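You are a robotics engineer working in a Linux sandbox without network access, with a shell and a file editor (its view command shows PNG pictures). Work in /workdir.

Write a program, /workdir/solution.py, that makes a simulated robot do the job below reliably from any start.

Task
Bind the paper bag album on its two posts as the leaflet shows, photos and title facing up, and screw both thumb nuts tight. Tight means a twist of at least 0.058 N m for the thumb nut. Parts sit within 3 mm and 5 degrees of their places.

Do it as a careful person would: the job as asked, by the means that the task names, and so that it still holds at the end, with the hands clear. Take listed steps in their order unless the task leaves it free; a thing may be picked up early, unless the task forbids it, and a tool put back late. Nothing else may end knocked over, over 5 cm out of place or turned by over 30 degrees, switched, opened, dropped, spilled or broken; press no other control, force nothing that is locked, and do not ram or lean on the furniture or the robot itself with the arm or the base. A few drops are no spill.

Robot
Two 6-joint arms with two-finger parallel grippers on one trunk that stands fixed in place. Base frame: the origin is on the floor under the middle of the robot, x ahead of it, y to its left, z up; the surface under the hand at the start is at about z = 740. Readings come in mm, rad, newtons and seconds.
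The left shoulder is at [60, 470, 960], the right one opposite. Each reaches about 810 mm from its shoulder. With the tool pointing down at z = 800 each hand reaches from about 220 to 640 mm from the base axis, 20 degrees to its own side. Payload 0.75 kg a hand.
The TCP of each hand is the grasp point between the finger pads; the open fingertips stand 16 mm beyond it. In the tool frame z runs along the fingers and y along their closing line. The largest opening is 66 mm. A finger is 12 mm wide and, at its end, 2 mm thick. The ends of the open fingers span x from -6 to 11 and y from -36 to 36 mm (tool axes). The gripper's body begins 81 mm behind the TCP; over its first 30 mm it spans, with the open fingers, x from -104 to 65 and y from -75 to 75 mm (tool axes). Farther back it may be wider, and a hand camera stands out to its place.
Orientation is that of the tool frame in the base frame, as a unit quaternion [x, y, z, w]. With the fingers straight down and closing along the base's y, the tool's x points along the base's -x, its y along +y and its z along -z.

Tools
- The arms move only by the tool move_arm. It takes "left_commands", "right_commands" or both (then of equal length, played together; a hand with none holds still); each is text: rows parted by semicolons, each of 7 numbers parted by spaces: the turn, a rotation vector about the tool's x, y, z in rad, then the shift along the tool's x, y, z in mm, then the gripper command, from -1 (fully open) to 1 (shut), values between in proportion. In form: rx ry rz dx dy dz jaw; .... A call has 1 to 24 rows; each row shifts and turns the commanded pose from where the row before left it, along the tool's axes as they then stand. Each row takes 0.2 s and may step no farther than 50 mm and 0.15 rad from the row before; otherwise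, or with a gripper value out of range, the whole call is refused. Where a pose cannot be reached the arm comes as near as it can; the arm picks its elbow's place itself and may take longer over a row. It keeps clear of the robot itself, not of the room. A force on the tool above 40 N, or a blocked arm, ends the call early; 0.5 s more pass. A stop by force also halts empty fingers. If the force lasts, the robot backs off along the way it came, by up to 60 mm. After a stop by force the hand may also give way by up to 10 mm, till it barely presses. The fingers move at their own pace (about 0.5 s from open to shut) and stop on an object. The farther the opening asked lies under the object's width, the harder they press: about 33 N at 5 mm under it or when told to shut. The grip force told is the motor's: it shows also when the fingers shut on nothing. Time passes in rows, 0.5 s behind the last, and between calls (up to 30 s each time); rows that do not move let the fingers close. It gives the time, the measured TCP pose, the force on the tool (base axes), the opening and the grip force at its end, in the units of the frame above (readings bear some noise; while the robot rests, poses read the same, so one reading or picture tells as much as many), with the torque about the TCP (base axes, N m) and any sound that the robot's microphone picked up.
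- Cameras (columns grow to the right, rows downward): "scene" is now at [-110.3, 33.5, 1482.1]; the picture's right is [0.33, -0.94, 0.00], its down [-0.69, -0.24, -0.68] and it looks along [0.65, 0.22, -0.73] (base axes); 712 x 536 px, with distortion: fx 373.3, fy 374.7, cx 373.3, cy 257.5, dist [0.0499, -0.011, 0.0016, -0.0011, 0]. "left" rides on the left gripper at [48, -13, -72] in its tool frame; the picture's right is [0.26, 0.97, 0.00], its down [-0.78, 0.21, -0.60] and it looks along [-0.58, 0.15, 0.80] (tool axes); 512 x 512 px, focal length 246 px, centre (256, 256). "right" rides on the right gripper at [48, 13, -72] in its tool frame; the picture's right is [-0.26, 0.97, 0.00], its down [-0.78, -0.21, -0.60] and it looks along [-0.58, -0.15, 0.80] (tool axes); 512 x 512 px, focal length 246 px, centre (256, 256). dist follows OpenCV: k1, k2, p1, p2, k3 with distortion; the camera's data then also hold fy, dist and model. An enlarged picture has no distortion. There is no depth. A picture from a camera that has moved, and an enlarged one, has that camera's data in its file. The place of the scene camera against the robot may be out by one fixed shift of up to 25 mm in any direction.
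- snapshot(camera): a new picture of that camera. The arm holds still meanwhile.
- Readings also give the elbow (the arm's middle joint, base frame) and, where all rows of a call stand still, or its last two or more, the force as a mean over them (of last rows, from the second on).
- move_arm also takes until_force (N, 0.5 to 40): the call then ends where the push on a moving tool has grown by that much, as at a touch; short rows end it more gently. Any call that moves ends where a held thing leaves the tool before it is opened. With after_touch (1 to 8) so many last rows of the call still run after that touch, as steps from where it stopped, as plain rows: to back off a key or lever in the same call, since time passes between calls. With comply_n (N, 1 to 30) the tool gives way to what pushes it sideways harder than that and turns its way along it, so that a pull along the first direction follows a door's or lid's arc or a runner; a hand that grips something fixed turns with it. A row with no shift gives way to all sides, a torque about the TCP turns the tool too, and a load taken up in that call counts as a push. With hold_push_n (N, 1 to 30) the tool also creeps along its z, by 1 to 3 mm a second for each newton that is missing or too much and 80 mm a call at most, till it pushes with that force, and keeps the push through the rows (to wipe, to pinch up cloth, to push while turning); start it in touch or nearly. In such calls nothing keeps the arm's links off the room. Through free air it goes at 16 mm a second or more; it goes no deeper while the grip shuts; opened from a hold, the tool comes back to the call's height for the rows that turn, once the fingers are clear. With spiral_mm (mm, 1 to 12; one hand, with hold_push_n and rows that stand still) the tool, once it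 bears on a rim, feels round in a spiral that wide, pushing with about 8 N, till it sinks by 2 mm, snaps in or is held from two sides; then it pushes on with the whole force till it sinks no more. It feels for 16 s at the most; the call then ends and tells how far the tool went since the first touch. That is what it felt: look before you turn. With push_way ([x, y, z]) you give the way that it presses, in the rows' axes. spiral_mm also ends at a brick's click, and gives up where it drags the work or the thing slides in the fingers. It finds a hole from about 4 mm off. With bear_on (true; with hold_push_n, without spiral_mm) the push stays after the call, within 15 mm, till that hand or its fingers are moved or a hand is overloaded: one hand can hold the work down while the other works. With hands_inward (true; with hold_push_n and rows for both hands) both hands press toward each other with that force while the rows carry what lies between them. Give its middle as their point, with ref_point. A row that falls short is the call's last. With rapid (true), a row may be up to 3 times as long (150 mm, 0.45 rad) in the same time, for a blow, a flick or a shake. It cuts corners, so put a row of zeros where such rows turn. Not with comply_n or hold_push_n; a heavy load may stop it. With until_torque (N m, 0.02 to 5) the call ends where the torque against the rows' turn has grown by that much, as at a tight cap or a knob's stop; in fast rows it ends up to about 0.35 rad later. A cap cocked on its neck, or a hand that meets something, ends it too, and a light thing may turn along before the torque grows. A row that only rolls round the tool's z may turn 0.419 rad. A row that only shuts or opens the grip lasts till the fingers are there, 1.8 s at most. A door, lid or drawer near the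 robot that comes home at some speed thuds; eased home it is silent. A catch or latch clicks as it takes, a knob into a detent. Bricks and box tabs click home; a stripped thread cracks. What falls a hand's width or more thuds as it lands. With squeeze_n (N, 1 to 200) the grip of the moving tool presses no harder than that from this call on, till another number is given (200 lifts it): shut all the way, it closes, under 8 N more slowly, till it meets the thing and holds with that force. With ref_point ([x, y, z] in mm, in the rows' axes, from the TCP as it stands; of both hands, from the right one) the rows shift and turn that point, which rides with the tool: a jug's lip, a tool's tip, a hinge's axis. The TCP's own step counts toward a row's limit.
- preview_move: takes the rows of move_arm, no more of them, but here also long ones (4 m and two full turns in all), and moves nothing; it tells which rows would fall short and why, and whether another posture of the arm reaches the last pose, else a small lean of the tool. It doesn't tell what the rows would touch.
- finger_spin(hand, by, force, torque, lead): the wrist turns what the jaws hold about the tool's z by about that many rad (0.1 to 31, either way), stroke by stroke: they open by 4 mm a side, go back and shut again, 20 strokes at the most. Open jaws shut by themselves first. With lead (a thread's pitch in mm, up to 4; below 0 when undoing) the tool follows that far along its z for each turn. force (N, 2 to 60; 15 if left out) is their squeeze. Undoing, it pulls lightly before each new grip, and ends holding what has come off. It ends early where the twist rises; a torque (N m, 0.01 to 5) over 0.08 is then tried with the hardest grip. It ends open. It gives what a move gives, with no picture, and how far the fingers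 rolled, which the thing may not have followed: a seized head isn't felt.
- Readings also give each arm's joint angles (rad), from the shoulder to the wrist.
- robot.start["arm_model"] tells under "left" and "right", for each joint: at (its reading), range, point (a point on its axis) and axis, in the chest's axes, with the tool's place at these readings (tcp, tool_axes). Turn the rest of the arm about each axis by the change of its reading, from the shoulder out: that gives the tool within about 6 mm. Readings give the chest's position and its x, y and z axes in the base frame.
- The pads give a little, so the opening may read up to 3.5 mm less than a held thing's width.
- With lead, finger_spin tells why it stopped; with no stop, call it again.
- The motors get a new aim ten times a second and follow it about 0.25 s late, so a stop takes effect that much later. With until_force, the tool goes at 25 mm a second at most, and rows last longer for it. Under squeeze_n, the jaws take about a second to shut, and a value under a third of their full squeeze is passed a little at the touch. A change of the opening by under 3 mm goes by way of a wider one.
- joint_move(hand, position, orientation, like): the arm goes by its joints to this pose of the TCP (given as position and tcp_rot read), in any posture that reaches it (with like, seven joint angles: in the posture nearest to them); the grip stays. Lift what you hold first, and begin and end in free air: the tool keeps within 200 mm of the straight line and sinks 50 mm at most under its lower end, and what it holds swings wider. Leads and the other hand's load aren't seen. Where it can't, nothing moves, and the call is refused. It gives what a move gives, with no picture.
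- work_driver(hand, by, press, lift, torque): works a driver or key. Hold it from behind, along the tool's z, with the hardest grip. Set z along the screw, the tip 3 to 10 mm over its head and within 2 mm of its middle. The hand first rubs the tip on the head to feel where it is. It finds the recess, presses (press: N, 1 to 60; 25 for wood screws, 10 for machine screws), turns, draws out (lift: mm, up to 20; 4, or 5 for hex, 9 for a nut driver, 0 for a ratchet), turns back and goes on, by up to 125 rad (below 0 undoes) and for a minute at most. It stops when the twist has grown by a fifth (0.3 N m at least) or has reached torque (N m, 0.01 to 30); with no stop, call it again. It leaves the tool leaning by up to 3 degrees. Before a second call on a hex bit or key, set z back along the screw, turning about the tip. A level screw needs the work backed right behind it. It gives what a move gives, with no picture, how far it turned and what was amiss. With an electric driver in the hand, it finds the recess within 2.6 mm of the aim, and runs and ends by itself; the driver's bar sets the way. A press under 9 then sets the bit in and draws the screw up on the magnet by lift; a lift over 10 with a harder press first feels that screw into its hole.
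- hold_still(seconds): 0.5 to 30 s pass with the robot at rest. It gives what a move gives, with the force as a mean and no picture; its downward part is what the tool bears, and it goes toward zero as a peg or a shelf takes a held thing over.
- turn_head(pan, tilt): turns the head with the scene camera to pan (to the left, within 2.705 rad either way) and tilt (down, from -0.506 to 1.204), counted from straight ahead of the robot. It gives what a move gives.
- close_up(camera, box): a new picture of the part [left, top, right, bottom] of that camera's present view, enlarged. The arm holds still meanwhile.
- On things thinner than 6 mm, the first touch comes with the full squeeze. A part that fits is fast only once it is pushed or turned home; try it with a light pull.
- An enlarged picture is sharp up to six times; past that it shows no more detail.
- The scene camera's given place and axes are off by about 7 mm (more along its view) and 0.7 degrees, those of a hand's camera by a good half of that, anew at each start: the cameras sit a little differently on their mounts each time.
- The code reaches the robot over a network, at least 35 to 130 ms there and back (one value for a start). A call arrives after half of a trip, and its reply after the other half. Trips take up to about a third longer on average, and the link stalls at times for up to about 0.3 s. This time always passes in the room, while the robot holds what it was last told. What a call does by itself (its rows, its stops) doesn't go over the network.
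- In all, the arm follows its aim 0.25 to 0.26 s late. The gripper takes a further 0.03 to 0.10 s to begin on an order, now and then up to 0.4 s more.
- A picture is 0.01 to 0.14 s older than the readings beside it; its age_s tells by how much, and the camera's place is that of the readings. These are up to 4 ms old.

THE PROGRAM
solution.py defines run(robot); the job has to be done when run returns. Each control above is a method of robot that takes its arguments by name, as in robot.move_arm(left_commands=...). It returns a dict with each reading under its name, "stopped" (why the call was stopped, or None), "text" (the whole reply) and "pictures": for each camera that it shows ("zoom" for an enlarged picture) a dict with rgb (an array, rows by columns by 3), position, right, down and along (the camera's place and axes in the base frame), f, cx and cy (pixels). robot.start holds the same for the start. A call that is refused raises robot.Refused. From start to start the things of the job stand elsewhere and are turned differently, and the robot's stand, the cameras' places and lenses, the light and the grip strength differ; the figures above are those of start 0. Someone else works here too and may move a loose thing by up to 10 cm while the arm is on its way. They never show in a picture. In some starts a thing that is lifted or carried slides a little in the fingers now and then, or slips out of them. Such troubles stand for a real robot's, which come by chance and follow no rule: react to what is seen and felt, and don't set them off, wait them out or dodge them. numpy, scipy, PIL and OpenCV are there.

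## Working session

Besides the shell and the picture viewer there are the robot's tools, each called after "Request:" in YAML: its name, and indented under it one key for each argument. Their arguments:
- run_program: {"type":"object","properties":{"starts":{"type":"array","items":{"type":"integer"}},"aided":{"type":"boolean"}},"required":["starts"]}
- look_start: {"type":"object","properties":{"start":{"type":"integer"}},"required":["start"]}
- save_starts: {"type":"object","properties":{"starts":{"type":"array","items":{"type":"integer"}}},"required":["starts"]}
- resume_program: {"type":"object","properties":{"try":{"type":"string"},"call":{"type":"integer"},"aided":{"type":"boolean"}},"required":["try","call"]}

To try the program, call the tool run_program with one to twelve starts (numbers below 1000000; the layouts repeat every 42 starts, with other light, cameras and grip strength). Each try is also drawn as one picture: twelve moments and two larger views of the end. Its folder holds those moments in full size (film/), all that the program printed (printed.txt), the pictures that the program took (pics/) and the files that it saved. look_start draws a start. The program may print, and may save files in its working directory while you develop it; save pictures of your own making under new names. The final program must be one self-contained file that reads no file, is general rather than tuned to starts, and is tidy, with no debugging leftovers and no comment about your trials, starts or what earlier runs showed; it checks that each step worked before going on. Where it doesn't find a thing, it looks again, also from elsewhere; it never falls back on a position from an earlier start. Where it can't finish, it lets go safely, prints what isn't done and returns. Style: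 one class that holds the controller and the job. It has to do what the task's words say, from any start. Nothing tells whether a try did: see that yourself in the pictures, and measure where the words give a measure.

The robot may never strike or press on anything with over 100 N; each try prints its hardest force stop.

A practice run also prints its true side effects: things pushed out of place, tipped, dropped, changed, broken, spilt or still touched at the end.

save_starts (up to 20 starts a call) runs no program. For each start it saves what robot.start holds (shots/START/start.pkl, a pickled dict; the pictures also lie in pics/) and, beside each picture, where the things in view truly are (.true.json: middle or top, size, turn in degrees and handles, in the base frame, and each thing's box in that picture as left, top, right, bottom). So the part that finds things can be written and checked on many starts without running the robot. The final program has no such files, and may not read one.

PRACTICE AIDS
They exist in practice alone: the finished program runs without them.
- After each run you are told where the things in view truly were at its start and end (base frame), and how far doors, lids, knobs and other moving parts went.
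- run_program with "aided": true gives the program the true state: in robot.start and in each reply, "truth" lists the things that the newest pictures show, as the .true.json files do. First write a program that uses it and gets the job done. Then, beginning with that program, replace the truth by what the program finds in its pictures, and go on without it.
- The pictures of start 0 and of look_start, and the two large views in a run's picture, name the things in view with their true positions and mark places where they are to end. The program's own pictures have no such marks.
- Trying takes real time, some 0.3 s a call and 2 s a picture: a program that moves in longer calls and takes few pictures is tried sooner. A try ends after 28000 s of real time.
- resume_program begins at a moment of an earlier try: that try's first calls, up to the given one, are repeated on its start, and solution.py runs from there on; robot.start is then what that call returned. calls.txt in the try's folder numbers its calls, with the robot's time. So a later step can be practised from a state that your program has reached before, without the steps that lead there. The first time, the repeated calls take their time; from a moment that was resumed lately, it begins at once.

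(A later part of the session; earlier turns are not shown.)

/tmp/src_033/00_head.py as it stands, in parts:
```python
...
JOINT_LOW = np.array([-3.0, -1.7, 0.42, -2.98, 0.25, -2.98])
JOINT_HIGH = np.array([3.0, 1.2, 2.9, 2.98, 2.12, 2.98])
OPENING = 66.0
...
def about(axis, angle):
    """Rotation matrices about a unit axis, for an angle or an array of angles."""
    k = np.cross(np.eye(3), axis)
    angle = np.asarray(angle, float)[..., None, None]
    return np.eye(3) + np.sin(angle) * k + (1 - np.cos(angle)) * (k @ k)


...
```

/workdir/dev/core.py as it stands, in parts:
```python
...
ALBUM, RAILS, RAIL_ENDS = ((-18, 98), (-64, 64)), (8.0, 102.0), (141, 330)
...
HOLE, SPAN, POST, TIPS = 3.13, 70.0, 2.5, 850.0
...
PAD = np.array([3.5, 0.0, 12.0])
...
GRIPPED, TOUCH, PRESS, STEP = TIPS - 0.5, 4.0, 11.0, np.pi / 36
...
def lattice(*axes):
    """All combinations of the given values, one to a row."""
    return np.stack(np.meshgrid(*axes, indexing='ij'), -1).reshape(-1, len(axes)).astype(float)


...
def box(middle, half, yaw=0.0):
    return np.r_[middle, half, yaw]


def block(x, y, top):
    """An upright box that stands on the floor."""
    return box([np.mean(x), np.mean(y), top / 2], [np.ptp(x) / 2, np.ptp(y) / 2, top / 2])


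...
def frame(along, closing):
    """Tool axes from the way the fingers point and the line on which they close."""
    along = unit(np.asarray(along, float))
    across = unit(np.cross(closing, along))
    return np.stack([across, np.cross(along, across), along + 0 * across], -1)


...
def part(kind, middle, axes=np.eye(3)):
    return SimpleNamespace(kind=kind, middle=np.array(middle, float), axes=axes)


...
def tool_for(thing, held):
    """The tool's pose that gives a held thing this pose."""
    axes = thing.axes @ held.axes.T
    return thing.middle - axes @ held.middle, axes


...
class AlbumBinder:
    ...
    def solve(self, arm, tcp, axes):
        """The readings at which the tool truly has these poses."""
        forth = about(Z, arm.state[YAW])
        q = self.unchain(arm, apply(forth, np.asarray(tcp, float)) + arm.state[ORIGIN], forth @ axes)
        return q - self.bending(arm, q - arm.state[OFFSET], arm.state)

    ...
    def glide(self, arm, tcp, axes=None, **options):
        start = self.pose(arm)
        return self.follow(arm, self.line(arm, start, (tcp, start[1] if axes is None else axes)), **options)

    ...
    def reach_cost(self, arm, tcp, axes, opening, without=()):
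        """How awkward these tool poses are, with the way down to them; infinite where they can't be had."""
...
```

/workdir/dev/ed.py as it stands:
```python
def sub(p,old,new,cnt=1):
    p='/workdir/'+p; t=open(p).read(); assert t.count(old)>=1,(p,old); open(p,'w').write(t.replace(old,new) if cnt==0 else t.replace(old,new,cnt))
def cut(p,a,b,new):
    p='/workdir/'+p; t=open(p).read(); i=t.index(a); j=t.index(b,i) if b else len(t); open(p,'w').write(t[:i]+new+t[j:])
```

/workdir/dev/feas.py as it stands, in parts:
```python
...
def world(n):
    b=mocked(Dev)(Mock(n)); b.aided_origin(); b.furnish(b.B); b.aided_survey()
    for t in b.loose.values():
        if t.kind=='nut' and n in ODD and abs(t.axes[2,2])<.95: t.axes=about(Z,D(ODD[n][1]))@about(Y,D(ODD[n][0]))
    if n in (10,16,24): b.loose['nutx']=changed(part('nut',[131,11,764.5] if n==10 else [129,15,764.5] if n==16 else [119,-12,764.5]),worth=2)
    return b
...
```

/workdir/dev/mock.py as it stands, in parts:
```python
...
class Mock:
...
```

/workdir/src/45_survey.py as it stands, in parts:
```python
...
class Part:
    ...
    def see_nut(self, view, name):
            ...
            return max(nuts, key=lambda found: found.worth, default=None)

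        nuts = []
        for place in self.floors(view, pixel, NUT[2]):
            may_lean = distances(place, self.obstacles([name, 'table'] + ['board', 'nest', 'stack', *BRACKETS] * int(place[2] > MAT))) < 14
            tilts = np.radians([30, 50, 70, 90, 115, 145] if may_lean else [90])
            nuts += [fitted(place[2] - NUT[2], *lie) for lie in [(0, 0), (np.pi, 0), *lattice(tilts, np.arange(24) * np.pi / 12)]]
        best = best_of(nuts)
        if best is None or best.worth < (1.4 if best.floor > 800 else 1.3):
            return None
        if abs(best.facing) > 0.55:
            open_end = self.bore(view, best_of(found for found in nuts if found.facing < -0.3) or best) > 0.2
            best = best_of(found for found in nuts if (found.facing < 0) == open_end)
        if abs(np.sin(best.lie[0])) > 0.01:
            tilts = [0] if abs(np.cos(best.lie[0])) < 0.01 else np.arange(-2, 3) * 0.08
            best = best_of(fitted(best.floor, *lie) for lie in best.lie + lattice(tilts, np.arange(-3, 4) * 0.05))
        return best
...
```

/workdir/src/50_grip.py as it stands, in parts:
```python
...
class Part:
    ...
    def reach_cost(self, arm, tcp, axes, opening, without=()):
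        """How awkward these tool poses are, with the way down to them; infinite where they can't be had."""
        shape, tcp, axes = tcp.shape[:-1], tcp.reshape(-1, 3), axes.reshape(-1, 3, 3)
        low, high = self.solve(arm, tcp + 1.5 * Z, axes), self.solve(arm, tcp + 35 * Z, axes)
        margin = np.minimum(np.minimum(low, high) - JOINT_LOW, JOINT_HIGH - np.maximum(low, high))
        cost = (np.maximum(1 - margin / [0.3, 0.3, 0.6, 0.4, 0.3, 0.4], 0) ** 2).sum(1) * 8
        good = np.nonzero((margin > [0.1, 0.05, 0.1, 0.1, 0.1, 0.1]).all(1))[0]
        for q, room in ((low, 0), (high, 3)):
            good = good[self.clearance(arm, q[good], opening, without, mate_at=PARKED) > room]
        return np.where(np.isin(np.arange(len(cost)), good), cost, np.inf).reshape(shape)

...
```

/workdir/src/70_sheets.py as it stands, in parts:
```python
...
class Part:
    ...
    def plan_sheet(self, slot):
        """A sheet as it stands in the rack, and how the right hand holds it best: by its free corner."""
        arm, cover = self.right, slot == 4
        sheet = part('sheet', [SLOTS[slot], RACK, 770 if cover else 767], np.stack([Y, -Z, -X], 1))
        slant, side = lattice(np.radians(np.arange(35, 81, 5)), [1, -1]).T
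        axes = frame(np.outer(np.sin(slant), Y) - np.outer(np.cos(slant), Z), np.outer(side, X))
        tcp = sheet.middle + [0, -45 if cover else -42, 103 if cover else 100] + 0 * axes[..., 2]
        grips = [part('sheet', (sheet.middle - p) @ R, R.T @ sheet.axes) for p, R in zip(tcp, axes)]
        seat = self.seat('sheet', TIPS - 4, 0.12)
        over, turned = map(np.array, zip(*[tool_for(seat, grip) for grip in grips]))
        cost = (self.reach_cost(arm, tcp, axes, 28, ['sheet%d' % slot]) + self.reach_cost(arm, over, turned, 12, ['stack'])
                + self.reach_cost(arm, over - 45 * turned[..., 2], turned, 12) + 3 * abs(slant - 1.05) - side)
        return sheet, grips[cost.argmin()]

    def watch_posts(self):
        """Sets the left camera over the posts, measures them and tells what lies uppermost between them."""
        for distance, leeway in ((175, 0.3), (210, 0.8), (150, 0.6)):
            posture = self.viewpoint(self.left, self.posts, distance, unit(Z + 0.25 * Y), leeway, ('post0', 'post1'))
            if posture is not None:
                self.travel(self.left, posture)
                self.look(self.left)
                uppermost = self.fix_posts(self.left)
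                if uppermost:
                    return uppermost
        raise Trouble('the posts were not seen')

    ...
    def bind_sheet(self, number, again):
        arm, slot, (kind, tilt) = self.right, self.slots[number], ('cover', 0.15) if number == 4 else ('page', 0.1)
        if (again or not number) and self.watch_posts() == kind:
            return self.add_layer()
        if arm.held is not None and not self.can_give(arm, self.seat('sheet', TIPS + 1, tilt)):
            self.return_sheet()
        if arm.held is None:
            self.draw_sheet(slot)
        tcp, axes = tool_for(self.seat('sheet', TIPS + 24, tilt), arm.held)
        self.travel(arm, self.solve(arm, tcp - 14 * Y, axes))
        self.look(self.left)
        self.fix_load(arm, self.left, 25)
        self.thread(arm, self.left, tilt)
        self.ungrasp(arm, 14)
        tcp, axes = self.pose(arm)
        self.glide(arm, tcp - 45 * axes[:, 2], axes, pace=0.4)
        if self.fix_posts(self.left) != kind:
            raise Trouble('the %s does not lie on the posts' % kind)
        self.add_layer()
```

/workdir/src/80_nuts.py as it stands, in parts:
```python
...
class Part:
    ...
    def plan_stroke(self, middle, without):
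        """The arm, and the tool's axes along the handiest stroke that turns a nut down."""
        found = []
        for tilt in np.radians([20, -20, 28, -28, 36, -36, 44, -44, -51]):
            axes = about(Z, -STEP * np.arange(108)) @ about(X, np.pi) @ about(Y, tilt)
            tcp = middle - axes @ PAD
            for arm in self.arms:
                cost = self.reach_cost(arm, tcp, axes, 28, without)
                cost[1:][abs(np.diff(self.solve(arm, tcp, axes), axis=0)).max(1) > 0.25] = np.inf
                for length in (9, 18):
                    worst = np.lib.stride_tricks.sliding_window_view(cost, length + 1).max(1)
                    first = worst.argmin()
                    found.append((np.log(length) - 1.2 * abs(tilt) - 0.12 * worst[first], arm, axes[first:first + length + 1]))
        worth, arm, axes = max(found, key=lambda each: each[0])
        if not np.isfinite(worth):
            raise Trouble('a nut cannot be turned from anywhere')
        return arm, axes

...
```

```bash
cd /workdir; cat dev/devbot.py dev/full.py dev/dry2.py dev/feas.py dev/ck.py dev/ed.py; ls runs | tail -15
```

```text
import sys,pickle,os,time,traceback
from core import *
from PIL import Image
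np.set_printoptions(precision=2,suppress=True,linewidth=200)
D=np.radians
class Dev(AlbumBinder):
    def __init__(s,robot,resume=None):
        s.n=0; s.log=[]; s.truth=robot.start.get('truth'); s.out=open('out.txt','w',buffering=1)
        if resume:
            s.__dict__.update(pickle.load(open(resume,'rb'))); s.robot=robot
            if 'left_position' in robot.start: s.now=robot.start
        else: super().__init__(robot)
        s.t0=time.time()
        if s.truth and not resume: s.B=np.zeros(3); any('board' in t['name'] for t in s.truth) and s.trueB()
    quiet=loud=False; lastfit=None; limit=1500
    def say(s,*a): s.quiet or print(s.n,*a,file=s.out)
    def call(s,control,**k):
        if s.n>s.limit: s.quiet=False; s.say('GIVE UP'); s.save(); raise SystemExit
        r=super().call(control,**k); s.n+=1
        if r.get('truth'): s.truth=r['truth']
        s.log.append((s.n,control,k,{a:b for a,b in r.items() if a!='pictures'},[(a.aim,a.state) for a in s.arms]))
        if r.get('sound') or 'sound' in r['text'] or 'heard' in r['text']: s.quiet=False; s.say('SOUND',[l for l in r['text'].split('\n') if 'sound' in l or 'heard' in l])
        if r['stopped'] or 'reach' in r['text']: s.quiet=False; s.say('STOP',r['stopped'],r['text'][:200].replace('\n',' | '))
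        return r
    def keep(s,view,name):
        pickle.dump(view,open('v%04d_%s.pkl'%(s.n,name),'wb')); return view
    def look(s,arm,*a,**k):
        s.surprise=-1; p0=s.pose(arm)[0]; v=super().look(arm,*a,**k); s.say('look',arm.name,v.fixed,'%.1f'%s.surprise,s.pose(arm)[0]-p0)
        v.q=s.joints(arm); v.tool=s.pose(arm); return s.keep(v,arm.name)
    def zoom(s,arm,*a,**k):
        v=super().zoom(arm,*a,**k); v.tool=s.pose(arm); return s.keep(v,arm.name+'z')
    def check(s,name):
        pickle.dump({k:v for k,v in s.__dict__.items() if k not in('robot','out','log')},open('ck_%s.pkl'%name,'wb')); s.say('CHECK',name); s.save()
    def save(s): pickle.dump(s.log,open('log.pkl','wb'))
    def true(s,name):
        return [dict(t,at=np.array(t['centre'])-s.B) for t in s.truth if name in t['name']]
    def aided_origin(s):
        B=[t for t in s.truth if 'board' in t['name']][0]['centre']; s.B=np.array([B[0],B[1],0.])
        for a in s.arms: a.state[ORIGIN]=s.B-[1.5,0,0]; a.doubt[16,16]=a.doubt[17,17]=4
    def jump(s,arm,p,R,**k):
        q=s.solve(arm,np.array(p,float),R)
        if (q<JOINT_LOW).any() or (q>JOINT_HIGH).any(): s.say('LIMIT',p,q); return False
        return s.follow(arm,np.linspace(s.joints(arm),q,40)[1:],**k)
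    def count_squares(s,v):
        p=v.p.copy(); r=super().count_squares(v); s.say('  squares',r,(v.p-p)/25.4); return r
    def scene(s,P): return s.keep(super().scene(P),'scene')
    def see_nut(s,*a):
        x=super().see_nut(*a); s.say('  see_nut',x and (x.middle,x.axes[:,2],round(x.worth,2))); return x
    def fix_nut(s,arm,v):
        m=arm.held.middle; super().fix_nut(arm,v); s.say('  held nut',arm.held.middle-m,'rel',(s.carried(arm).middle-s.posts).ravel())
    def fix_post(s,v,i):
        m=s.posts[i].copy(); super().fix_post(v,i); s.say('  post moved',s.posts[i]-m)
    def fix_posts(s,*a):
        r=super().fix_posts(*a); s.say('  uppermost',r); return r
    def survey(s):
        super().survey(); s.say('  survey',*['%s%s'%(t.kind[0],t.middle.round().astype(int).tolist()) for t in s.loose.values()])
    def choose(s,*a,**k):
        p=super().choose(*a,**k)
        if p: s.say('  plan',p.name,p.arm.name,'%.1f'%p.cost,'final' if p.final else p.placed.middle,p.taken.middle,'tool',tool_for(p.taken,p.wide)[1][:,2],'skew %.2f'%norm(turn_of(p.wide.axes.T@p.shut.axes)))
        return p
    def achieve(s,step,*a):
        def logged(*a):
            s.say('STEP',step.__name__,a,'t',s.now['t'],'real %.0f'%(time.time()-s.t0))
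            try: return step(*a)
            except Exception as e:
                s.say('TROUBLE',repr(e),' < '.join('%s:%d'%(f.name,f.lineno) for f in traceback.extract_tb(e.__traceback__)[:0:-1] if 'core' in f.filename)); s.scene_zoom([0,0,790],330); s.dump(); s.save(); raise
        super().achieve(logged,*a); s.check(step.__name__+''.join(map(str,a)))
    def draw_back(s):
        try: super().draw_back()
        except Exception as e: s.say('TROUBLE in draw_back',repr(e),' < '.join('%s:%d'%(f.name,f.lineno) for f in traceback.extract_tb(e.__traceback__)[:0:-1] if 'core' in f.filename)); raise
    def dump(s):
        if s.truth: s.say('  TRUTH',*['%s%s y%d t%d;'%(t['name'].split()[-1],t['at'].astype(int).tolist(),t['yaw'],t['tilt']) for t in s.true('') if 'yaw' in t and 'leaflet' not in t['name']])
    def turn_nut(s,arm,middle,axes,hard):
        s.quiet=True
        try: t=super().turn_nut(arm,middle,axes,hard)
        finally: s.quiet=False
        s.say('  hard' if hard else '  light',t,s.slopes(arm,PAD)[1]-middle)
        return t
    def plan_stroke(s,*a):
        arm,axes=super().plan_stroke(*a); s.say('  stroke',arm.name,len(axes)*5-5,axes[0][:,2]); return arm,axes
    def nut_height(s,i):
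        h=super().nut_height(i); s.say('  nut height',h,s.lastfit)
        if s.truth: s.say('  TRUE',[(t['at'].tolist(),t['foot_top_z'],t['tilt']) for n in ('nut','back cover') for t in s.true(n) if t['at'][2]>790])
        return h
    def sightings(s,*a):
        r=super().sightings(*a); s.lastfit=r[1]; return r
    def approach(s,plan):
        s.loud=True
        try: r=super().approach(plan)
        finally: s.loud=False
        if not r: s.say('  NOT THERE'); s.dump()
        return r
    def take(s,plan):
        r=super().take(plan)
        if not r: s.say('  MISSED'); s.dump()
        return r
    def trueB(s):
        B=[t for t in s.truth if 'board' in t['name']][0]['centre']; s.B=np.array([B[0],B[1],0.])
    def state(s,arm,tag=''):
        p,R=s.pose(arm); n=arm.name
        s.say(tag,n,'t',s.now['t'],p,'z',R[:,2],'w',s.now[n+'_grip_width'],s.now[n+'_gripper_force'],'F',s.now[n+'_ft_force'])
    def scene_zoom(s,P,mm,name='scene'):
        return s.scene(np.array(P)+lattice([-mm,mm],[-mm,mm],[0])*.7)
    def why(s,arm,q,opening=None,without=()):
        keep=s.things,s.loose; th={**s.things,**{k:bounds(t) for k,t in s.loose.items()}}; out={}
        s.things={}; s.loose={}; base=out['mate']=s.clearance(arm,q,opening).min()
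        for k in th:
            if k in without: continue
            s.things={k:th[k]}; c=s.clearance(arm,q,opening).min()
            if c<min(base,25): out[k]=c
        s.things,s.loose=keep
        return {k:round(float(v),1) for k,v in out.items()}
    def true_loose(s):
        out=[]
        for t in s.true('strip'): out.append(part('strip',np.r_[t['at'][:2],np.mean(t['foot_top_z'])],about(Z,D(t['yaw']+90))))
        for t in s.true('nut'): out.append(part('nut',np.r_[t['at'][:2],np.mean(t['foot_top_z'])+(0.2 if t['tilt']==90 else 0)],about(Z,D(t['yaw']))@about(Y,D(t['tilt']))))
        return [changed(o,worth=2) for o in out if o.middle[2]<800]
    def aided_survey(s):
        s.loose={'%s%d'%(t.kind,i):t for i,t in enumerate(s.true_loose())}
    def see_holes(s,view,thing,*a):
        t,fit=super().see_holes(view,thing,*a); s.say('  holes fit %.2f'%fit,'moved',(holes(t)-holes(thing)).ravel(),'rel',(holes(t)-s.posts).ravel()); return t,fit
    def see_posts(s,*a,**k):
        p,fit=super().see_posts(*a,**k); s.say('  posts fit %.2f'%fit,p[:,:2].ravel()); return p,fit
    def settle(s,*a,**k):
        n=s.n; e=super().settle(*a,**k); s.say('  settle %.2f in %d'%(e,s.n-n)); return e
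    def set_jaws(s,arm,w,*a,**k):
        t=s.now['t']; r=super().set_jaws(arm,w,*a,**k); s.say('  jaws',w,'->',r,s.now[arm.name+'_gripper_force'],'dt %.1f'%(s.now['t']-t)); return r
    def show_true(s,name):
        s.say('  TRUE',[(t['at'].tolist(),t['yaw'],t['tilt']) for n in (name,'back cover') for t in s.true(n) if abs(t['at'][0]-40)<70 and abs(t['at'][1])<90 and t['at'][2]>790])
    def see_loose(s,view,thing,*a,**k):
        t,fit,share=super().see_loose(view,thing,*a,**k); s.loud and s.say('  loose fit %.2f share %.2f'%(fit,share),t.middle,'moved',t.middle-thing.middle,'%.1f'%np.degrees(turn_of(t.axes@thing.axes.T)[2])); return t,fit,share
import sys; sys.path.insert(0,'/workdir/dev')
from devbot import *
def run(robot):
    b=Dev(robot); b.work(); b.scene_zoom([40,0,830],110); b.dump(); b.check('end')
import sys; sys.path.insert(0,'/workdir/dev')
from feas import *
n=int(sys.argv[1]); b=world(n); b.slots=[3,0,2,1,4]; M=type(b)
M.survey=lambda s:None; M.search=lambda s,*a:None; M.calibrate=lambda s,a:[s.park(x) for x in s.arms]
M.approach=lambda s,p:(s.park(s.other(p.arm)),s.set_jaws(p.arm,p.opening),s.travel(p.arm,s.solve(p.arm,tool_for(p.taken,p.wide)[0]+35*Z,tool_for(p.taken,p.wide)[1])),True)[-1]
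M.fix_posts=lambda s,a:'cover' if s.top==807 and s.drawn is None or s.drawn==4 else 'page' if (s.top-807)%8==0 else 'strip'
M.fix_post=M.fix_nut=lambda *a:None; M.turn_nut=lambda *a:1; M.dump=M.save=lambda s:0
M.nut_height=lambda s,i:(s.look_at([[*s.posts[i,:2],857]],150,['post0','post1'],unit(Z+.9*Y))[0].name,848)[1]
pd=M.put_down
def put(s,a,p): pd(s,a,p); s.loose[p.kind+'%d'%(next(s.numbers)+50)]=changed(p,worth=2)
M.put_down=put
M.say=lambda s,*a:print(s.n,*a) if a[0][:4] in('TROU','  pl','  st') else 0
b.work(); print('calls',b.n)
import sys,os,time; sys.path.insert(0,'/workdir/dev'); os.chdir('/tmp')
from mock import *
from devbot import *
ODD={22:(90,-90),25:(90,90),34:(90,90),5:(38,90)}
def world(n):
    b=mocked(Dev)(Mock(n)); b.aided_origin(); b.furnish(b.B); b.aided_survey()
    for t in b.loose.values():
        if t.kind=='nut' and n in ODD and abs(t.axes[2,2])<.95: t.axes=about(Z,D(ODD[n][1]))@about(Y,D(ODD[n][0]))
    if n in (10,16,24): b.loose['nutx']=changed(part('nut',[131,11,764.5] if n==10 else [129,15,764.5] if n==16 else [119,-12,764.5]),worth=2)
    return b
def tag(b,p,t,leg):
    return '%s%s%.0f/%d%s%s%s'%(t.kind[0],p.arm.name[0].upper(),min(p.cost,99),round(np.degrees(np.arctan2(-p.shut.axes[0,2],-p.shut.axes[2,2]))*-1),'k%.1f'%norm(turn_of(p.wide.axes.T@p.shut.axes)) if (p.wide.axes!=p.shut.axes).any() else '','' if p.final else '*','!%.1f'%b.caution if b.caution<1 else '')+(str(t.middle.astype(int))+str(round(np.degrees(np.arctan2(t.axes[1,0],t.axes[0,0])))) if p.cost>15 and not leg else '')
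if __name__=='__main__':
  for n in (map(int,sys.argv[1:]) if sys.argv[1:] else range(42)):
    t0=time.time(); b=world(n); out=[]
    for k in b.known('nut'):
        goal=part('nut',[75,52,853]); b.things['stack']=block((-18,98),(-64,64),846); late=b.plan_carry(k,goal,2).cost; b.things['stack']=block((-18,98),(-64,64),807)
        if not np.isfinite(late):
            for b.caution in (1,.2,-.6):
                p=b.plan_carry(k,goal,2,False)
                if p.cost<99: break
            out.append('EARLY '+tag(b,p,b.loose[k],0)); b.caution=1
            if p.cost<99: b.loose[k]=p.placed
    for step,slot in enumerate((3,0,2,1,4,None)):
        if slot is not None: del b.things['sheet%d'%slot]; b.top=min(811+8*step,843); b.things['stack']=block((-18,98),(-64,64),b.top+3)
        kind='strip' if step<4 else 'nut'
        goal=part('strip',[40,52,846]) if step<4 else part('nut',[75 if step==4 else 5,52,853])
        names=[k for k,t in b.loose.items() if t.kind==kind]
        if not names: continue
        for leg in range(4):
            for halts,b.caution,lim in ((0,1,10),(2,1,999),(2,.2,999),(2,-.6,999)):
                P={k:b.plan_carry(k,goal,halts) for k in names}
                if min(p.cost for p in P.values())<lim: break
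            k=min(P,key=lambda k:P[k].cost); p=P[k]; t=b.loose.pop(k)
            out.append(tag(b,p,t,leg)); b.caution=1
            if p.final or p.cost>98: break
            b.loose[k]=p.placed
    print(n,b.B[:2].astype(int),*out,'%.0fs'%(time.time()-t0),flush=True)
import sys,os; sys.path.insert(0,'/workdir/dev'); os.chdir('/tmp')
from devbot import *
import glob,types
def load(run,name):
    d=glob.glob('/workdir/runs/%s'%run)[0]; b=Dev(types.SimpleNamespace(start={}),'%s/ck_%s.pkl'%(d,name)); b.say=lambda *a:print(*a); b.dir=d; return b
def log(run): return pickle.load(open('/workdir/runs/%s/log.pkl'%run,'rb'))
def view(run,n): return pickle.load(open(glob.glob('/workdir/runs/%s/v%04d*'%(run,n))[0],'rb'))
def sub(p,old,new,cnt=1):
    p='/workdir/'+p; t=open(p).read(); assert t.count(old)>=1,(p,old); open(p,'w').write(t.replace(old,new) if cnt==0 else t.replace(old,new,cnt))
def cut(p,a,b,new):
    p='/workdir/'+p; t=open(p).read(); i=t.index(a); j=t.index(b,i) if b else len(t); open(p,'w').write(t[:i]+new+t[j:])
030_start1
031_start1
032_start24
033_start42
033_start45
033_start47
033_start51
033_start58
033_start59
033_start62
033_start64
033_start66
033_start69
033_start75
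033_start82
```

```bash
cd /workdir; cat > /tmp/t3.py <<'E'
import sys; sys.path.insert(0,'/workdir/dev')
from feas import *
seen=set()
for n in range(42):
    B=[t for t in Mock(n).start['truth'] if 'board' in t['name']][0]['centre'][:2]
    key=tuple(np.round(B).astype(int))
    if key in seen: continue
    seen.add(key); s=world(n); arm=s.right
    for slot in (0,4):
        cover=slot==4
        sheet = part('sheet', [SLOTS[slot], RACK, 770 if cover else 767], np.stack([Y, -Z, -X], 1))
        slant, side = lattice(np.radians(np.arange(35, 91, 5)), [1]).T
        axes = frame(np.outer(np.sin(slant), Y) - np.outer(np.cos(slant), Z), np.outer(side, X))
        tcp = sheet.middle + [0, -45 if cover else -42, 103 if cover else 100] + 0 * axes[..., 2]
        grips = [part('sheet', (sheet.middle - p) @ R, R.T @ sheet.axes) for p, R in zip(tcp, axes)]
        seat = s.seat('sheet', TIPS - 4, 0.12)
        over, turned = map(np.array, zip(*[tool_for(seat, grip) for grip in grips]))
        a=s.reach_cost(arm, tcp, axes, 28, ['sheet%d' % slot]); b=s.reach_cost(arm, over, turned, 12, ['stack']); c=s.reach_cost(arm, over - 45 * turned[..., 2], turned, 12)
        print(n,key,slot,' '.join('%4.0f'%x for x in a+b+c),'|',''.join('%d'%(np.isinf(x)+2*np.isinf(y)+4*np.isinf(z)) for x,y,z in zip(a,b,c)),'sh',s.solve(arm,over,turned)[4:7,1],'wr',s.solve(arm,over,turned)[4:7,4])
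E
python3 /tmp/t3.py
```

```text
0 (np.int64(465), np.int64(180)) 0  inf  inf  inf  inf    4    7  inf  inf  inf  inf  inf  inf | 666600226666 sh [1.11 1.15 1.2 ] wr [0.71 0.77 0.83]
0 (np.int64(465), np.int64(180)) 4  inf  inf  inf  inf    4    6  inf  inf  inf  inf  inf  inf | 666600226666 sh [1.09 1.13 1.18] wr [0.72 0.78 0.85]
2 (np.int64(415), np.int64(130)) 0  inf  inf  inf  inf    0    0  inf  inf  inf  inf  inf  inf | 666600444466 sh [0.92 0.95 0.98] wr [0.9  0.95 1.  ]
2 (np.int64(415), np.int64(130)) 4  inf  inf  inf  inf    0  inf  inf  inf  inf  inf  inf  inf | 666604444466 sh [0.91 0.94 0.97] wr [0.91 0.96 1.01]
4 (np.int64(465), np.int64(-20)) 0  inf  inf  inf  inf    6    1    0    0    0    0    0    0 | 666600000000 sh [0.73 0.75 0.76] wr [1.08 1.1  1.12]
4 (np.int64(465), np.int64(-20)) 4  inf  inf  inf  inf    6    1    0    0    0    0    1  inf | 666600000004 sh [0.73 0.74 0.76] wr [1.09 1.11 1.13]
5 (np.int64(515), np.int64(-20)) 0  inf  inf  inf  inf  inf    3    0    0    0    0    0    0 | 666660000000 sh [0.79 0.8  0.81] wr [0.98 1.   1.02]
5 (np.int64(515), np.int64(-20)) 4  inf  inf  inf  inf  inf    5    2    3    4    6  inf  inf | 666660000011 sh [0.78 0.79 0.8 ] wr [0.99 1.01 1.03]
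6 (np.int64(515), np.int64(30)) 0  inf  inf  inf  inf    5    0    0    0    0    0    1    3 | 666600000000 sh [0.85 0.87 0.89] wr [0.89 0.92 0.95]
6 (np.int64(515), np.int64(30)) 4  inf  inf  inf  inf    7    2    2    3    4    6  inf  inf | 666600000011 sh [0.84 0.86 0.88] wr [0.9  0.93 0.96]
7 (np.int64(465), np.int64(130)) 0  inf  inf  inf  inf    0    1    2    3    6  inf  inf  inf | 666600000266 sh [0.97 1.   1.03] wr [0.81 0.85 0.91]
7 (np.int64(465), np.int64(130)) 4  inf  inf  inf  inf    0    1    1    3    5  inf  inf  inf | 666600000266 sh [0.96 0.99 1.02] wr [0.82 0.86 0.92]
8 (np.int64(465), np.int64(80)) 0  inf  inf  inf  inf    0    0    0    0    1    2    4    8 | 666600000000 sh [0.87 0.9  0.92] wr [0.9  0.94 0.98]
8 (np.int64(465), np.int64(80)) 4  inf  inf  inf  inf    0    0    0    0    1    2    4  inf | 666600000004 sh [0.87 0.89 0.91] wr [0.91 0.95 0.99]
13 (np.int64(465), np.int64(30)) 0  inf  inf  inf  inf    2    0    0    0    0    0    0    1 | 666600000000 sh [0.8  0.81 0.83] wr [0.99 1.02 1.05]
13 (np.int64(465), np.int64(30)) 4  inf  inf  inf  inf    2    0    0    0    0    0    1  inf | 666600000004 sh [0.79 0.8  0.82] wr [1.   1.03 1.06]
14 (np.int64(465), np.int64(-70)) 0  inf  inf  inf  inf  inf    4    0    0    0    0    0    0 | 666660000000 sh [0.68 0.7  0.71] wr [1.17 1.18 1.2 ]
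14 (np.int64(465), np.int64(-70)) 4  inf  inf  inf  inf  inf    4    0    0    0    0    1  inf | 666660000004 sh [0.68 0.69 0.7 ] wr [1.18 1.19 1.21]
17 (np.int64(415), np.int64(-70)) 0  inf  inf  inf  inf    7    2  inf  inf  inf  inf  inf  inf | 666600444466 sh [0.65 0.66 0.68] wr [1.27 1.28 1.29]
17 (np.int64(415), np.int64(-70)) 4  inf  inf  inf  inf    6  inf  inf  inf  inf  inf  inf  inf | 666604444466 sh [0.65 0.66 0.67] wr [1.28 1.29 1.3 ]
21 (np.int64(515), np.int64(80)) 0  inf  inf  inf  inf    1    0    1    1    2    4    8  inf | 666600000002 sh [0.94 0.96 0.98] wr [0.8  0.83 0.88]
21 (np.int64(515), np.int64(80)) 4  inf  inf  inf  inf    5    4    4    5    7  inf  inf  inf | 766600000113 sh [0.93 0.95 0.97] wr [0.81 0.84 0.89]
37 (np.int64(415), np.int64(80)) 0  inf  inf  inf  inf    0    1  inf  inf  inf  inf  inf  inf | 666600444466 sh [0.83 0.85 0.88] wr [0.99 1.03 1.07]
37 (np.int64(415), np.int64(80)) 4  inf  inf  inf  inf    0  inf  inf  inf  inf  inf  inf  inf | 666604444466 sh [0.82 0.84 0.87] wr [1.   1.03 1.07]
40 (np.int64(515), np.int64(-70)) 0  inf  inf  inf  inf  inf  inf    2    0    0    0    0    0 | 666662000000 sh [0.73 0.74 0.75] wr [1.06 1.08 1.1 ]
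40 (np.int64(515), np.int64(-70)) 4  inf  inf  inf  inf  inf  inf    5    4    5  inf  inf  inf | 666662000111 sh [0.73 0.73 0.75] wr [1.07 1.09 1.11]
```

```bash
cd /workdir; python3 - <<'E'
import sys; sys.path.insert(0,'dev')
from ed import *
sub('src/70_sheets.py',"np.radians(np.arange(35, 81, 5)), [1, -1]","np.radians(np.arange(45, 81, 2.5)), [1, -1]")
cut('src/70_sheets.py',"        cost = (self.reach_cost(arm, tcp, axes, 28","\n    def watch_posts","""        costs = [self.reach_cost(arm, tcp, axes, 28, ['sheet%d' % slot]), self.reach_cost(arm, over, turned, 12, ['stack']),
                 self.reach_cost(arm, over - 40 * turned[..., 2], turned, 12)]
        cost = np.convolve(np.minimum(costs, 30).sum(0), [0.03, 0, 1, 0, 0.03], 'same') + 6 * abs(slant - 1.05) - side
        return sheet, grips[cost.argmin()]
""")
sub('src/70_sheets.py',"self.glide(arm, tcp - 45 * axes[:, 2], axes, pace=0.4)","self.glide(arm, tcp - 42 * axes[:, 2], axes, pace=0.4)")
sub('src/50_grip.py',"[0.1, 0.05, 0.1, 0.1, 0.1, 0.1]","[0.1, 0.02, 0.1, 0.1, 0.1, 0.1]")
sub('src/00_head.py',"[3.0, 1.2, 2.9,","[3.0, 1.21, 2.9,")
E
python3 dev/build.py; cat > /tmp/t3.py <<'E'
import sys; sys.path.insert(0,'/workdir/dev')
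from feas import *
for n in (0,2,4,5,6,7,8,13,14,17,21,37,40):
    s=world(n); out=[]
    for slot in (0,4):
        sh,g=s.plan_sheet(slot); ax=tool_for(sh,g)[1]; out.append('%.1f/%d'%(np.degrees(np.arccos(-ax[2,2])),np.sign(ax[0,1])))
    print(n,s.B[:2].astype(int),*out)
    s.loose={}; s.top=843; s.things['stack']=block(*ALBUM,846)
    for i in range(5): del s.things['sheet%d'%i]
    for index in (1,0):
        middle=np.r_[s.posts[index,:2],GRIPPED]; without=['post%d'%index,'stack']; row=[]
        s.things['post%d' % index] = box([*s.posts[index, :2], TIPS], [9, 9, 10])
        for tilt in np.radians([12,-12,20, -20, 28, -28, 36, -36, 44, -44, -51]):
            axes = about(Z, -STEP * np.arange(108)) @ about(X, np.pi) @ about(Y, tilt)
            tcp = middle - axes @ PAD
            for arm in s.arms:
                cost = s.reach_cost(arm, tcp, axes, 28, without)
                cost[1:][abs(np.diff(s.solve(arm, tcp, axes), axis=0)).max(1) > 0.25] = np.inf
                w=[np.lib.stride_tricks.sliding_window_view(cost, l + 1).max(1).min() for l in (9,13,18)]
                if np.isfinite(w[0]): row.append('%s%d:%s'%(arm.name[0],round(np.degrees(tilt)),'/'.join('%.0f'%x if np.isfinite(x) else '-' for x in w)))
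        print('   ',index,*row[:9])
E
python3 /tmp/t3.py
```

```text
0 [465 180] 57.5/1 57.5/1
    1 l12:0/0/0 l-12:0/0/0 l20:0/0/1 l-20:0/0/0 l28:0/0/1 l-28:0/0/0 l36:0/0/4 l-36:0/0/3 l44:0/0/-
    0 l12:0/0/0 l-12:0/0/0 l20:0/0/0 l-20:0/0/0 l28:0/0/0 l-28:0/0/0 l36:0/0/0 l-36:0/0/0 l44:0/0/1
2 [415 130] 57.5/1 57.5/1
    1 l12:0/0/0 l-12:0/0/0 l20:0/0/0 l-20:0/0/0 l28:0/0/0 l-28:0/0/0 l36:0/0/2 l-36:0/0/2 l44:0/0/6
    0 l12:0/0/0 l-12:0/0/0 l20:0/0/0 l-20:0/0/0 l28:0/0/0 l-28:0/0/0 l36:0/0/0 l-36:0/0/0 l44:0/0/0
4 [465 -20] 62.5/1 62.5/1
    1 l-28:1/1/- l36:4/-/- l-36:0/0/2 r-36:5/-/- l44:4/-/- l-44:4/-/- r-44:1/3/-
    0 l12:4/-/- l-12:1/1/2 l20:1/-/- l-20:0/0/0 l28:0/5/- l-28:0/0/0 r-28:1/1/5 l36:0/4/- r36:4/-/-
5 [515 -20] 65.0/1 65.0/1
    1 l-36:3/-/- l-44:1/2/-
    0 l-20:2/3/- l28:5/-/- l-28:0/0/2 l36:2/-/- l-36:0/0/0 r-36:1/4/- l44:2/-/- l-44:3/-/- l-51:3/-/-
6 [515  30] 62.5/1 62.5/1
    1 l-28:1/3/- l36:7/-/- l-36:0/0/3 l44:5/-/- l-44:6/-/-
    0 l12:4/-/- l-12:1/2/3 l20:2/-/- l-20:0/0/0 l28:1/4/- l-28:0/0/0 l36:0/3/- l-36:0/1/2 l44:1/-/-
7 [465 130] 60.0/1 60.0/1
    1 l12:0/1/3 l-12:0/0/0 l20:0/0/4 l-20:0/0/0 l28:0/0/5 l-28:0/0/0 l36:0/1/- l-36:0/1/- l44:0/2/-
    0 l12:0/0/0 l-12:0/0/0 l20:0/0/0 l-20:0/0/0 l28:0/0/0 l-28:0/0/0 l36:0/0/1 l-36:0/0/1 l44:0/0/3
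8 [465  80] 60.0/1 60.0/1
    1 l12:2/4/- l-12:0/0/1 l20:0/3/- l-20:0/0/0 l28:0/3/- l-28:0/0/0 l36:0/2/- l-36:0/1/2 l44:1/8/-
    0 l12:0/0/0 l-12:0/0/0 l20:0/0/1 l-20:0/0/0 l28:0/0/1 l-28:0/0/0 l36:0/0/5 l-36:0/0/3 l44:0/0/-
13 [465  30] 60.0/1 60.0/1
    1 l-12:4/6/- l20:4/-/- l-20:0/1/2 l28:1/-/- l-28:0/0/0 l36:0/-/- l-36:0/1/1 l44:1/-/- l-44:1/-/-
    0 l12:0/1/4 l-12:0/0/0 l20:0/1/5 l-20:0/0/0 l28:0/0/7 l-28:0/0/0 l36:0/1/- l-36:0/1/- r-36:2/7/-
14 [465 -70] 67.5/1 67.5/1
    1 r-28:2/4/- l-36:2/6/- r-36:0/0/4 l-44:8/-/- r-44:3/-/-
    0 r-12:2/3/6 r20:3/-/- l-20:3/5/- r-20:0/0/1 l28:5/-/- r28:1/-/- l-28:0/0/2 r-28:0/0/0 l36:2/-/-
17 [415 -70] 60.0/1 60.0/1
    1 r-20:1/1/3 r28:2/-/- l-28:1/2/- r-28:0/0/1 l36:4/-/- r36:1/-/- l-36:0/0/1 r-36:0/0/0 l44:5/-/-
    0 l12:6/-/- r12:1/3/- l-12:2/2/4 r-12:0/0/0 l20:2/-/- r20:0/2/- l-20:0/0/1 r-20:0/0/0 l28:1/-/-
21 [515  80] 60.0/1 60.0/1
    1 l-20:1/2/5 l28:3/-/- l-28:0/0/1 l36:1/-/- l-36:0/0/0 l44:2/-/- l-44:2/-/- l-51:5/-/-
    0 l12:0/2/6 l-12:0/0/0 l20:0/1/- l-20:0/0/0 l28:0/1/- l-28:0/0/0 l36:0/1/- l-36:0/1/- l44:0/3/-
37 [415  80] 57.5/1 57.5/1
    1 l12:0/0/1 l-12:0/0/0 l20:0/0/2 l-20:0/0/0 l28:0/0/2 l-28:0/0/0 l36:0/1/6 l-36:0/0/4 l44:0/1/-
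    0 l12:0/0/0 l-12:0/0/0 l20:0/0/0 l-20:0/0/0 l28:0/0/0 l-28:0/0/0 l36:0/0/1 l-36:0/0/0 l44:0/0/2
40 [515 -70] 70.0/1 67.5/1
    1 r-36:6/-/- l-44:6/-/- r-44:1/4/-
    0 r-20:5/-/- l-28:4/-/- r-28:0/1/4 r36:3/-/- l-36:0/1/- r-36:0/0/1 l44:7/-/- r44:4/-/- r-44:4/-/-
```

```bash
cd /workdir; python3 - <<'E'
import sys; sys.path.insert(0,'dev')
from ed import *
sub('src/80_nuts.py',"[20, -20, 28, -28, 36, -36, 44, -44, -51]","[20, -20, 28, -28, -32, 36, -36, -40, 44, -44, -51]")
sub('src/80_nuts.py',"for length in (9, 18):","for length in (9, 13, 18):")
sub('src/45_survey.py',"else 1.3):","else 1.27):")
E
python3 dev/build.py; grep -h -c STEP runs/033*/out.txt | tr '\n' ' '; grep -H "slipped" runs/0*/out.txt | cut -c1-170; ls runs/033_start51; cat runs/033_start51/printed.txt | head; (time python3 dev/dry2.py 5) 2>&1 | tail -18
```

```text
7 7 16 13 16 14 9 20 17 14 13 16 runs/033_start58/out.txt:80 TROUBLE RuntimeError('a part slipped out of the left hand') send:399 < follow:420 < glide:435 < take:1559 < carry:1592 < free_nuts:1624
runs/033_start58/out.txt:104 TROUBLE RuntimeError('a part slipped out of the left hand') send:399 < follow:420 < glide:435 < take:1559 < carry:1592 < free_nuts:1624
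runs/033_start58/out.txt:126 TROUBLE RuntimeError('a part slipped out of the left hand') send:399 < follow:420 < glide:435 < take:1559 < carry:1592 < free_nuts:1624
runs/033_start64/out.txt:132 TROUBLE RuntimeError('a part slipped out of the left hand') send:399 < follow:420 < glide:435 < take:1559 < carry:1592 < fetch:1608 < bind_st
runs/033_start64/out.txt:211 TROUBLE RuntimeError('a part slipped out of the left hand') send:399 < follow:420 < glide:435 < take:1559 < carry:1592 < fetch:1608 < bind_st
runs/033_start64/out.txt:356 TROUBLE RuntimeError('a part slipped out of the left hand') send:399 < follow:420 < travel:813 < set_nut:1672 < fasten:1765
runs/033_start69/out.txt:591 TROUBLE RuntimeError('a part slipped out of the right hand') send:399 < follow:420 < glide:435 < take:1559 < carry:1592 < fetch:1608 < bind_s
calls.txt
ck_bind_sheet0.pkl
ck_bind_sheet1.pkl
ck_bind_sheet2.pkl
ck_bind_sheet3.pkl
ck_bind_sheet4.pkl
ck_bind_strip1.pkl
ck_bind_strip2.pkl
ck_bind_strip3.pkl
ck_bind_strip4.pkl
ck_end.pkl
ck_fasten0.pkl
ck_fasten1.pkl
ck_free_nuts.pkl
ck_prepare.pkl
film
film.png
log.pkl
out.txt
pics
printed.txt
solution.py
v0006_scene.pkl
v0007_scene.pkl
v0008_scene.pkl
v0009_scene.pkl
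v0010_scene.pkl
v0011_scene.pkl
v0013_rightz.pkl
v0014_right.pkl
v0016_right.pkl
v0018_right.pkl
v0020_right.pkl
v0022_right.pkl
v0024_right.pkl
v0026_right.pkl
v0030_leftz.pkl
v0031_left.pkl
v0033_left.pkl
v0035_left.pkl
v0037_scene.pkl
v0038_scene.pkl
v0039_scene.pkl
v0042_right.pkl
v0043_rightz.pkl
v0047_left.pkl
v0048_leftz.pkl
v0050_left.pkl
v0051_leftz.pkl
v0054_right.pkl
v0061_left.pkl
v0062_leftz.pkl
v0064_leftz.pkl
v0070_leftz.pkl
v0073_leftz.pkl
v0078_left.pkl
v0079_leftz.pkl
v0088_left.pkl
v0090_leftz.pkl
v0096_leftz.pkl
v0101_left.pkl
v0102_leftz.pkl
v0105_right.pkl
v0114_left.pkl
v0115_leftz.pkl
v0117_leftz.pkl
v0126_leftz.pkl
v0128_leftz.pkl
v0134_leftz.pkl
v0137_leftz.pkl
v0143_left.pkl
v0144_leftz.pkl
v0153_left.pkl
v0155_leftz.pkl
v0160_leftz.pkl
v0165_left.pkl
v0166_leftz.pkl
v0169_right.pkl
v0178_left.pkl
v0179_leftz.pkl
v0181_leftz.pkl
v0186_leftz.pkl
v0189_leftz.pkl
v0194_left.pkl
v0195_leftz.pkl
v0202_left.pkl
v0204_leftz.pkl
v0208_leftz.pkl
v0213_left.pkl
v0214_leftz.pkl
v0217_right.pkl
v0226_left.pkl
v0227_leftz.pkl
v0229_leftz.pkl
v0233_leftz.pkl
v0236_leftz.pkl
v0242_left.pkl
v0243_leftz.pkl
v0251_left.pkl
v0253_leftz.pkl
v0257_leftz.pkl
v0262_left.pkl
v0263_leftz.pkl
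v0266_right.pkl
v0276_left.pkl
v0277_leftz.pkl
v0279_leftz.pkl
v0285_leftz.pkl
v0288_leftz.pkl
v0293_left.pkl
v0294_leftz.pkl
v0303_left.pkl
v0305_leftz.pkl
v0309_leftz.pkl
v0314_left.pkl
v0497_left.pkl
v0498_leftz.pkl
v0502_right.pkl
v0503_rightz.pkl
v0511_right.pkl
v0517_scene.pkl
v0518_scene.pkl
v0519_scene.pkl
v0521_right.pkl
v0522_rightz.pkl
v0527_left.pkl
v0528_leftz.pkl
v0539_left.pkl
v0541_leftz.pkl
v0552_leftz.pkl
v0554_left.pkl
v0557_leftz.pkl
v0563_leftz.pkl
v0565_left.pkl
v0568_leftz.pkl
v0573_leftz.pkl
v0579_left.pkl
v0752_left.pkl
v0753_leftz.pkl
v0756_scene.pkl
14   plan strip2 left 3.2 final [-94. 126. 760.] tool [ 0.57 -0.05 -0.82] skew 0.00
41   plan strip0 left 3.4 final [-89. 308. 760.] tool [-0.49  0.12 -0.87] skew 0.00
68   plan strip3 left 5.5 final [ 55. 306. 770.] tool [ 0.41  0.   -0.91] skew 0.00
95   plan strip1 right 12.5 [-130.  -10.  760.] [-52.  35. 760.] tool [ 0.07  0.27 -0.96] skew 0.00
107   plan strip50 left 3.2 final [-130.  -10.  760.] tool [-0.   -0.57 -0.82] skew 0.00
134   plan nut5 left 2.3 final [134.  225.  764.5] tool [ 0.59 -0.   -0.81] skew 0.00
168 TROUBLE RuntimeError('a nut did not go onto its post') set_nut:1761 < fasten:1846
175   stroke left 65 [ 0.69 -0.06 -0.72]
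181   plan nut51 left 0.8 final [-130.   310.   764.5] tool [ 0.43  0.25 -0.87] skew 0.00
214 TROUBLE RuntimeError('a nut did not go onto its post') set_nut:1761 < fasten:1846
221   stroke left 90 [ 0.53  0.   -0.85]
calls 229

real	0m26.680s
user	0m26.179s
sys	0m0.688s
```

```bash
cd /workdir; cp dev/full.py solution.py; rm -rf /tmp/src_034; cp -r src /tmp/src_034; df -h /workdir | tail -1
```

```text
/dev/vda        252G  5.8G   76G   8% /
```

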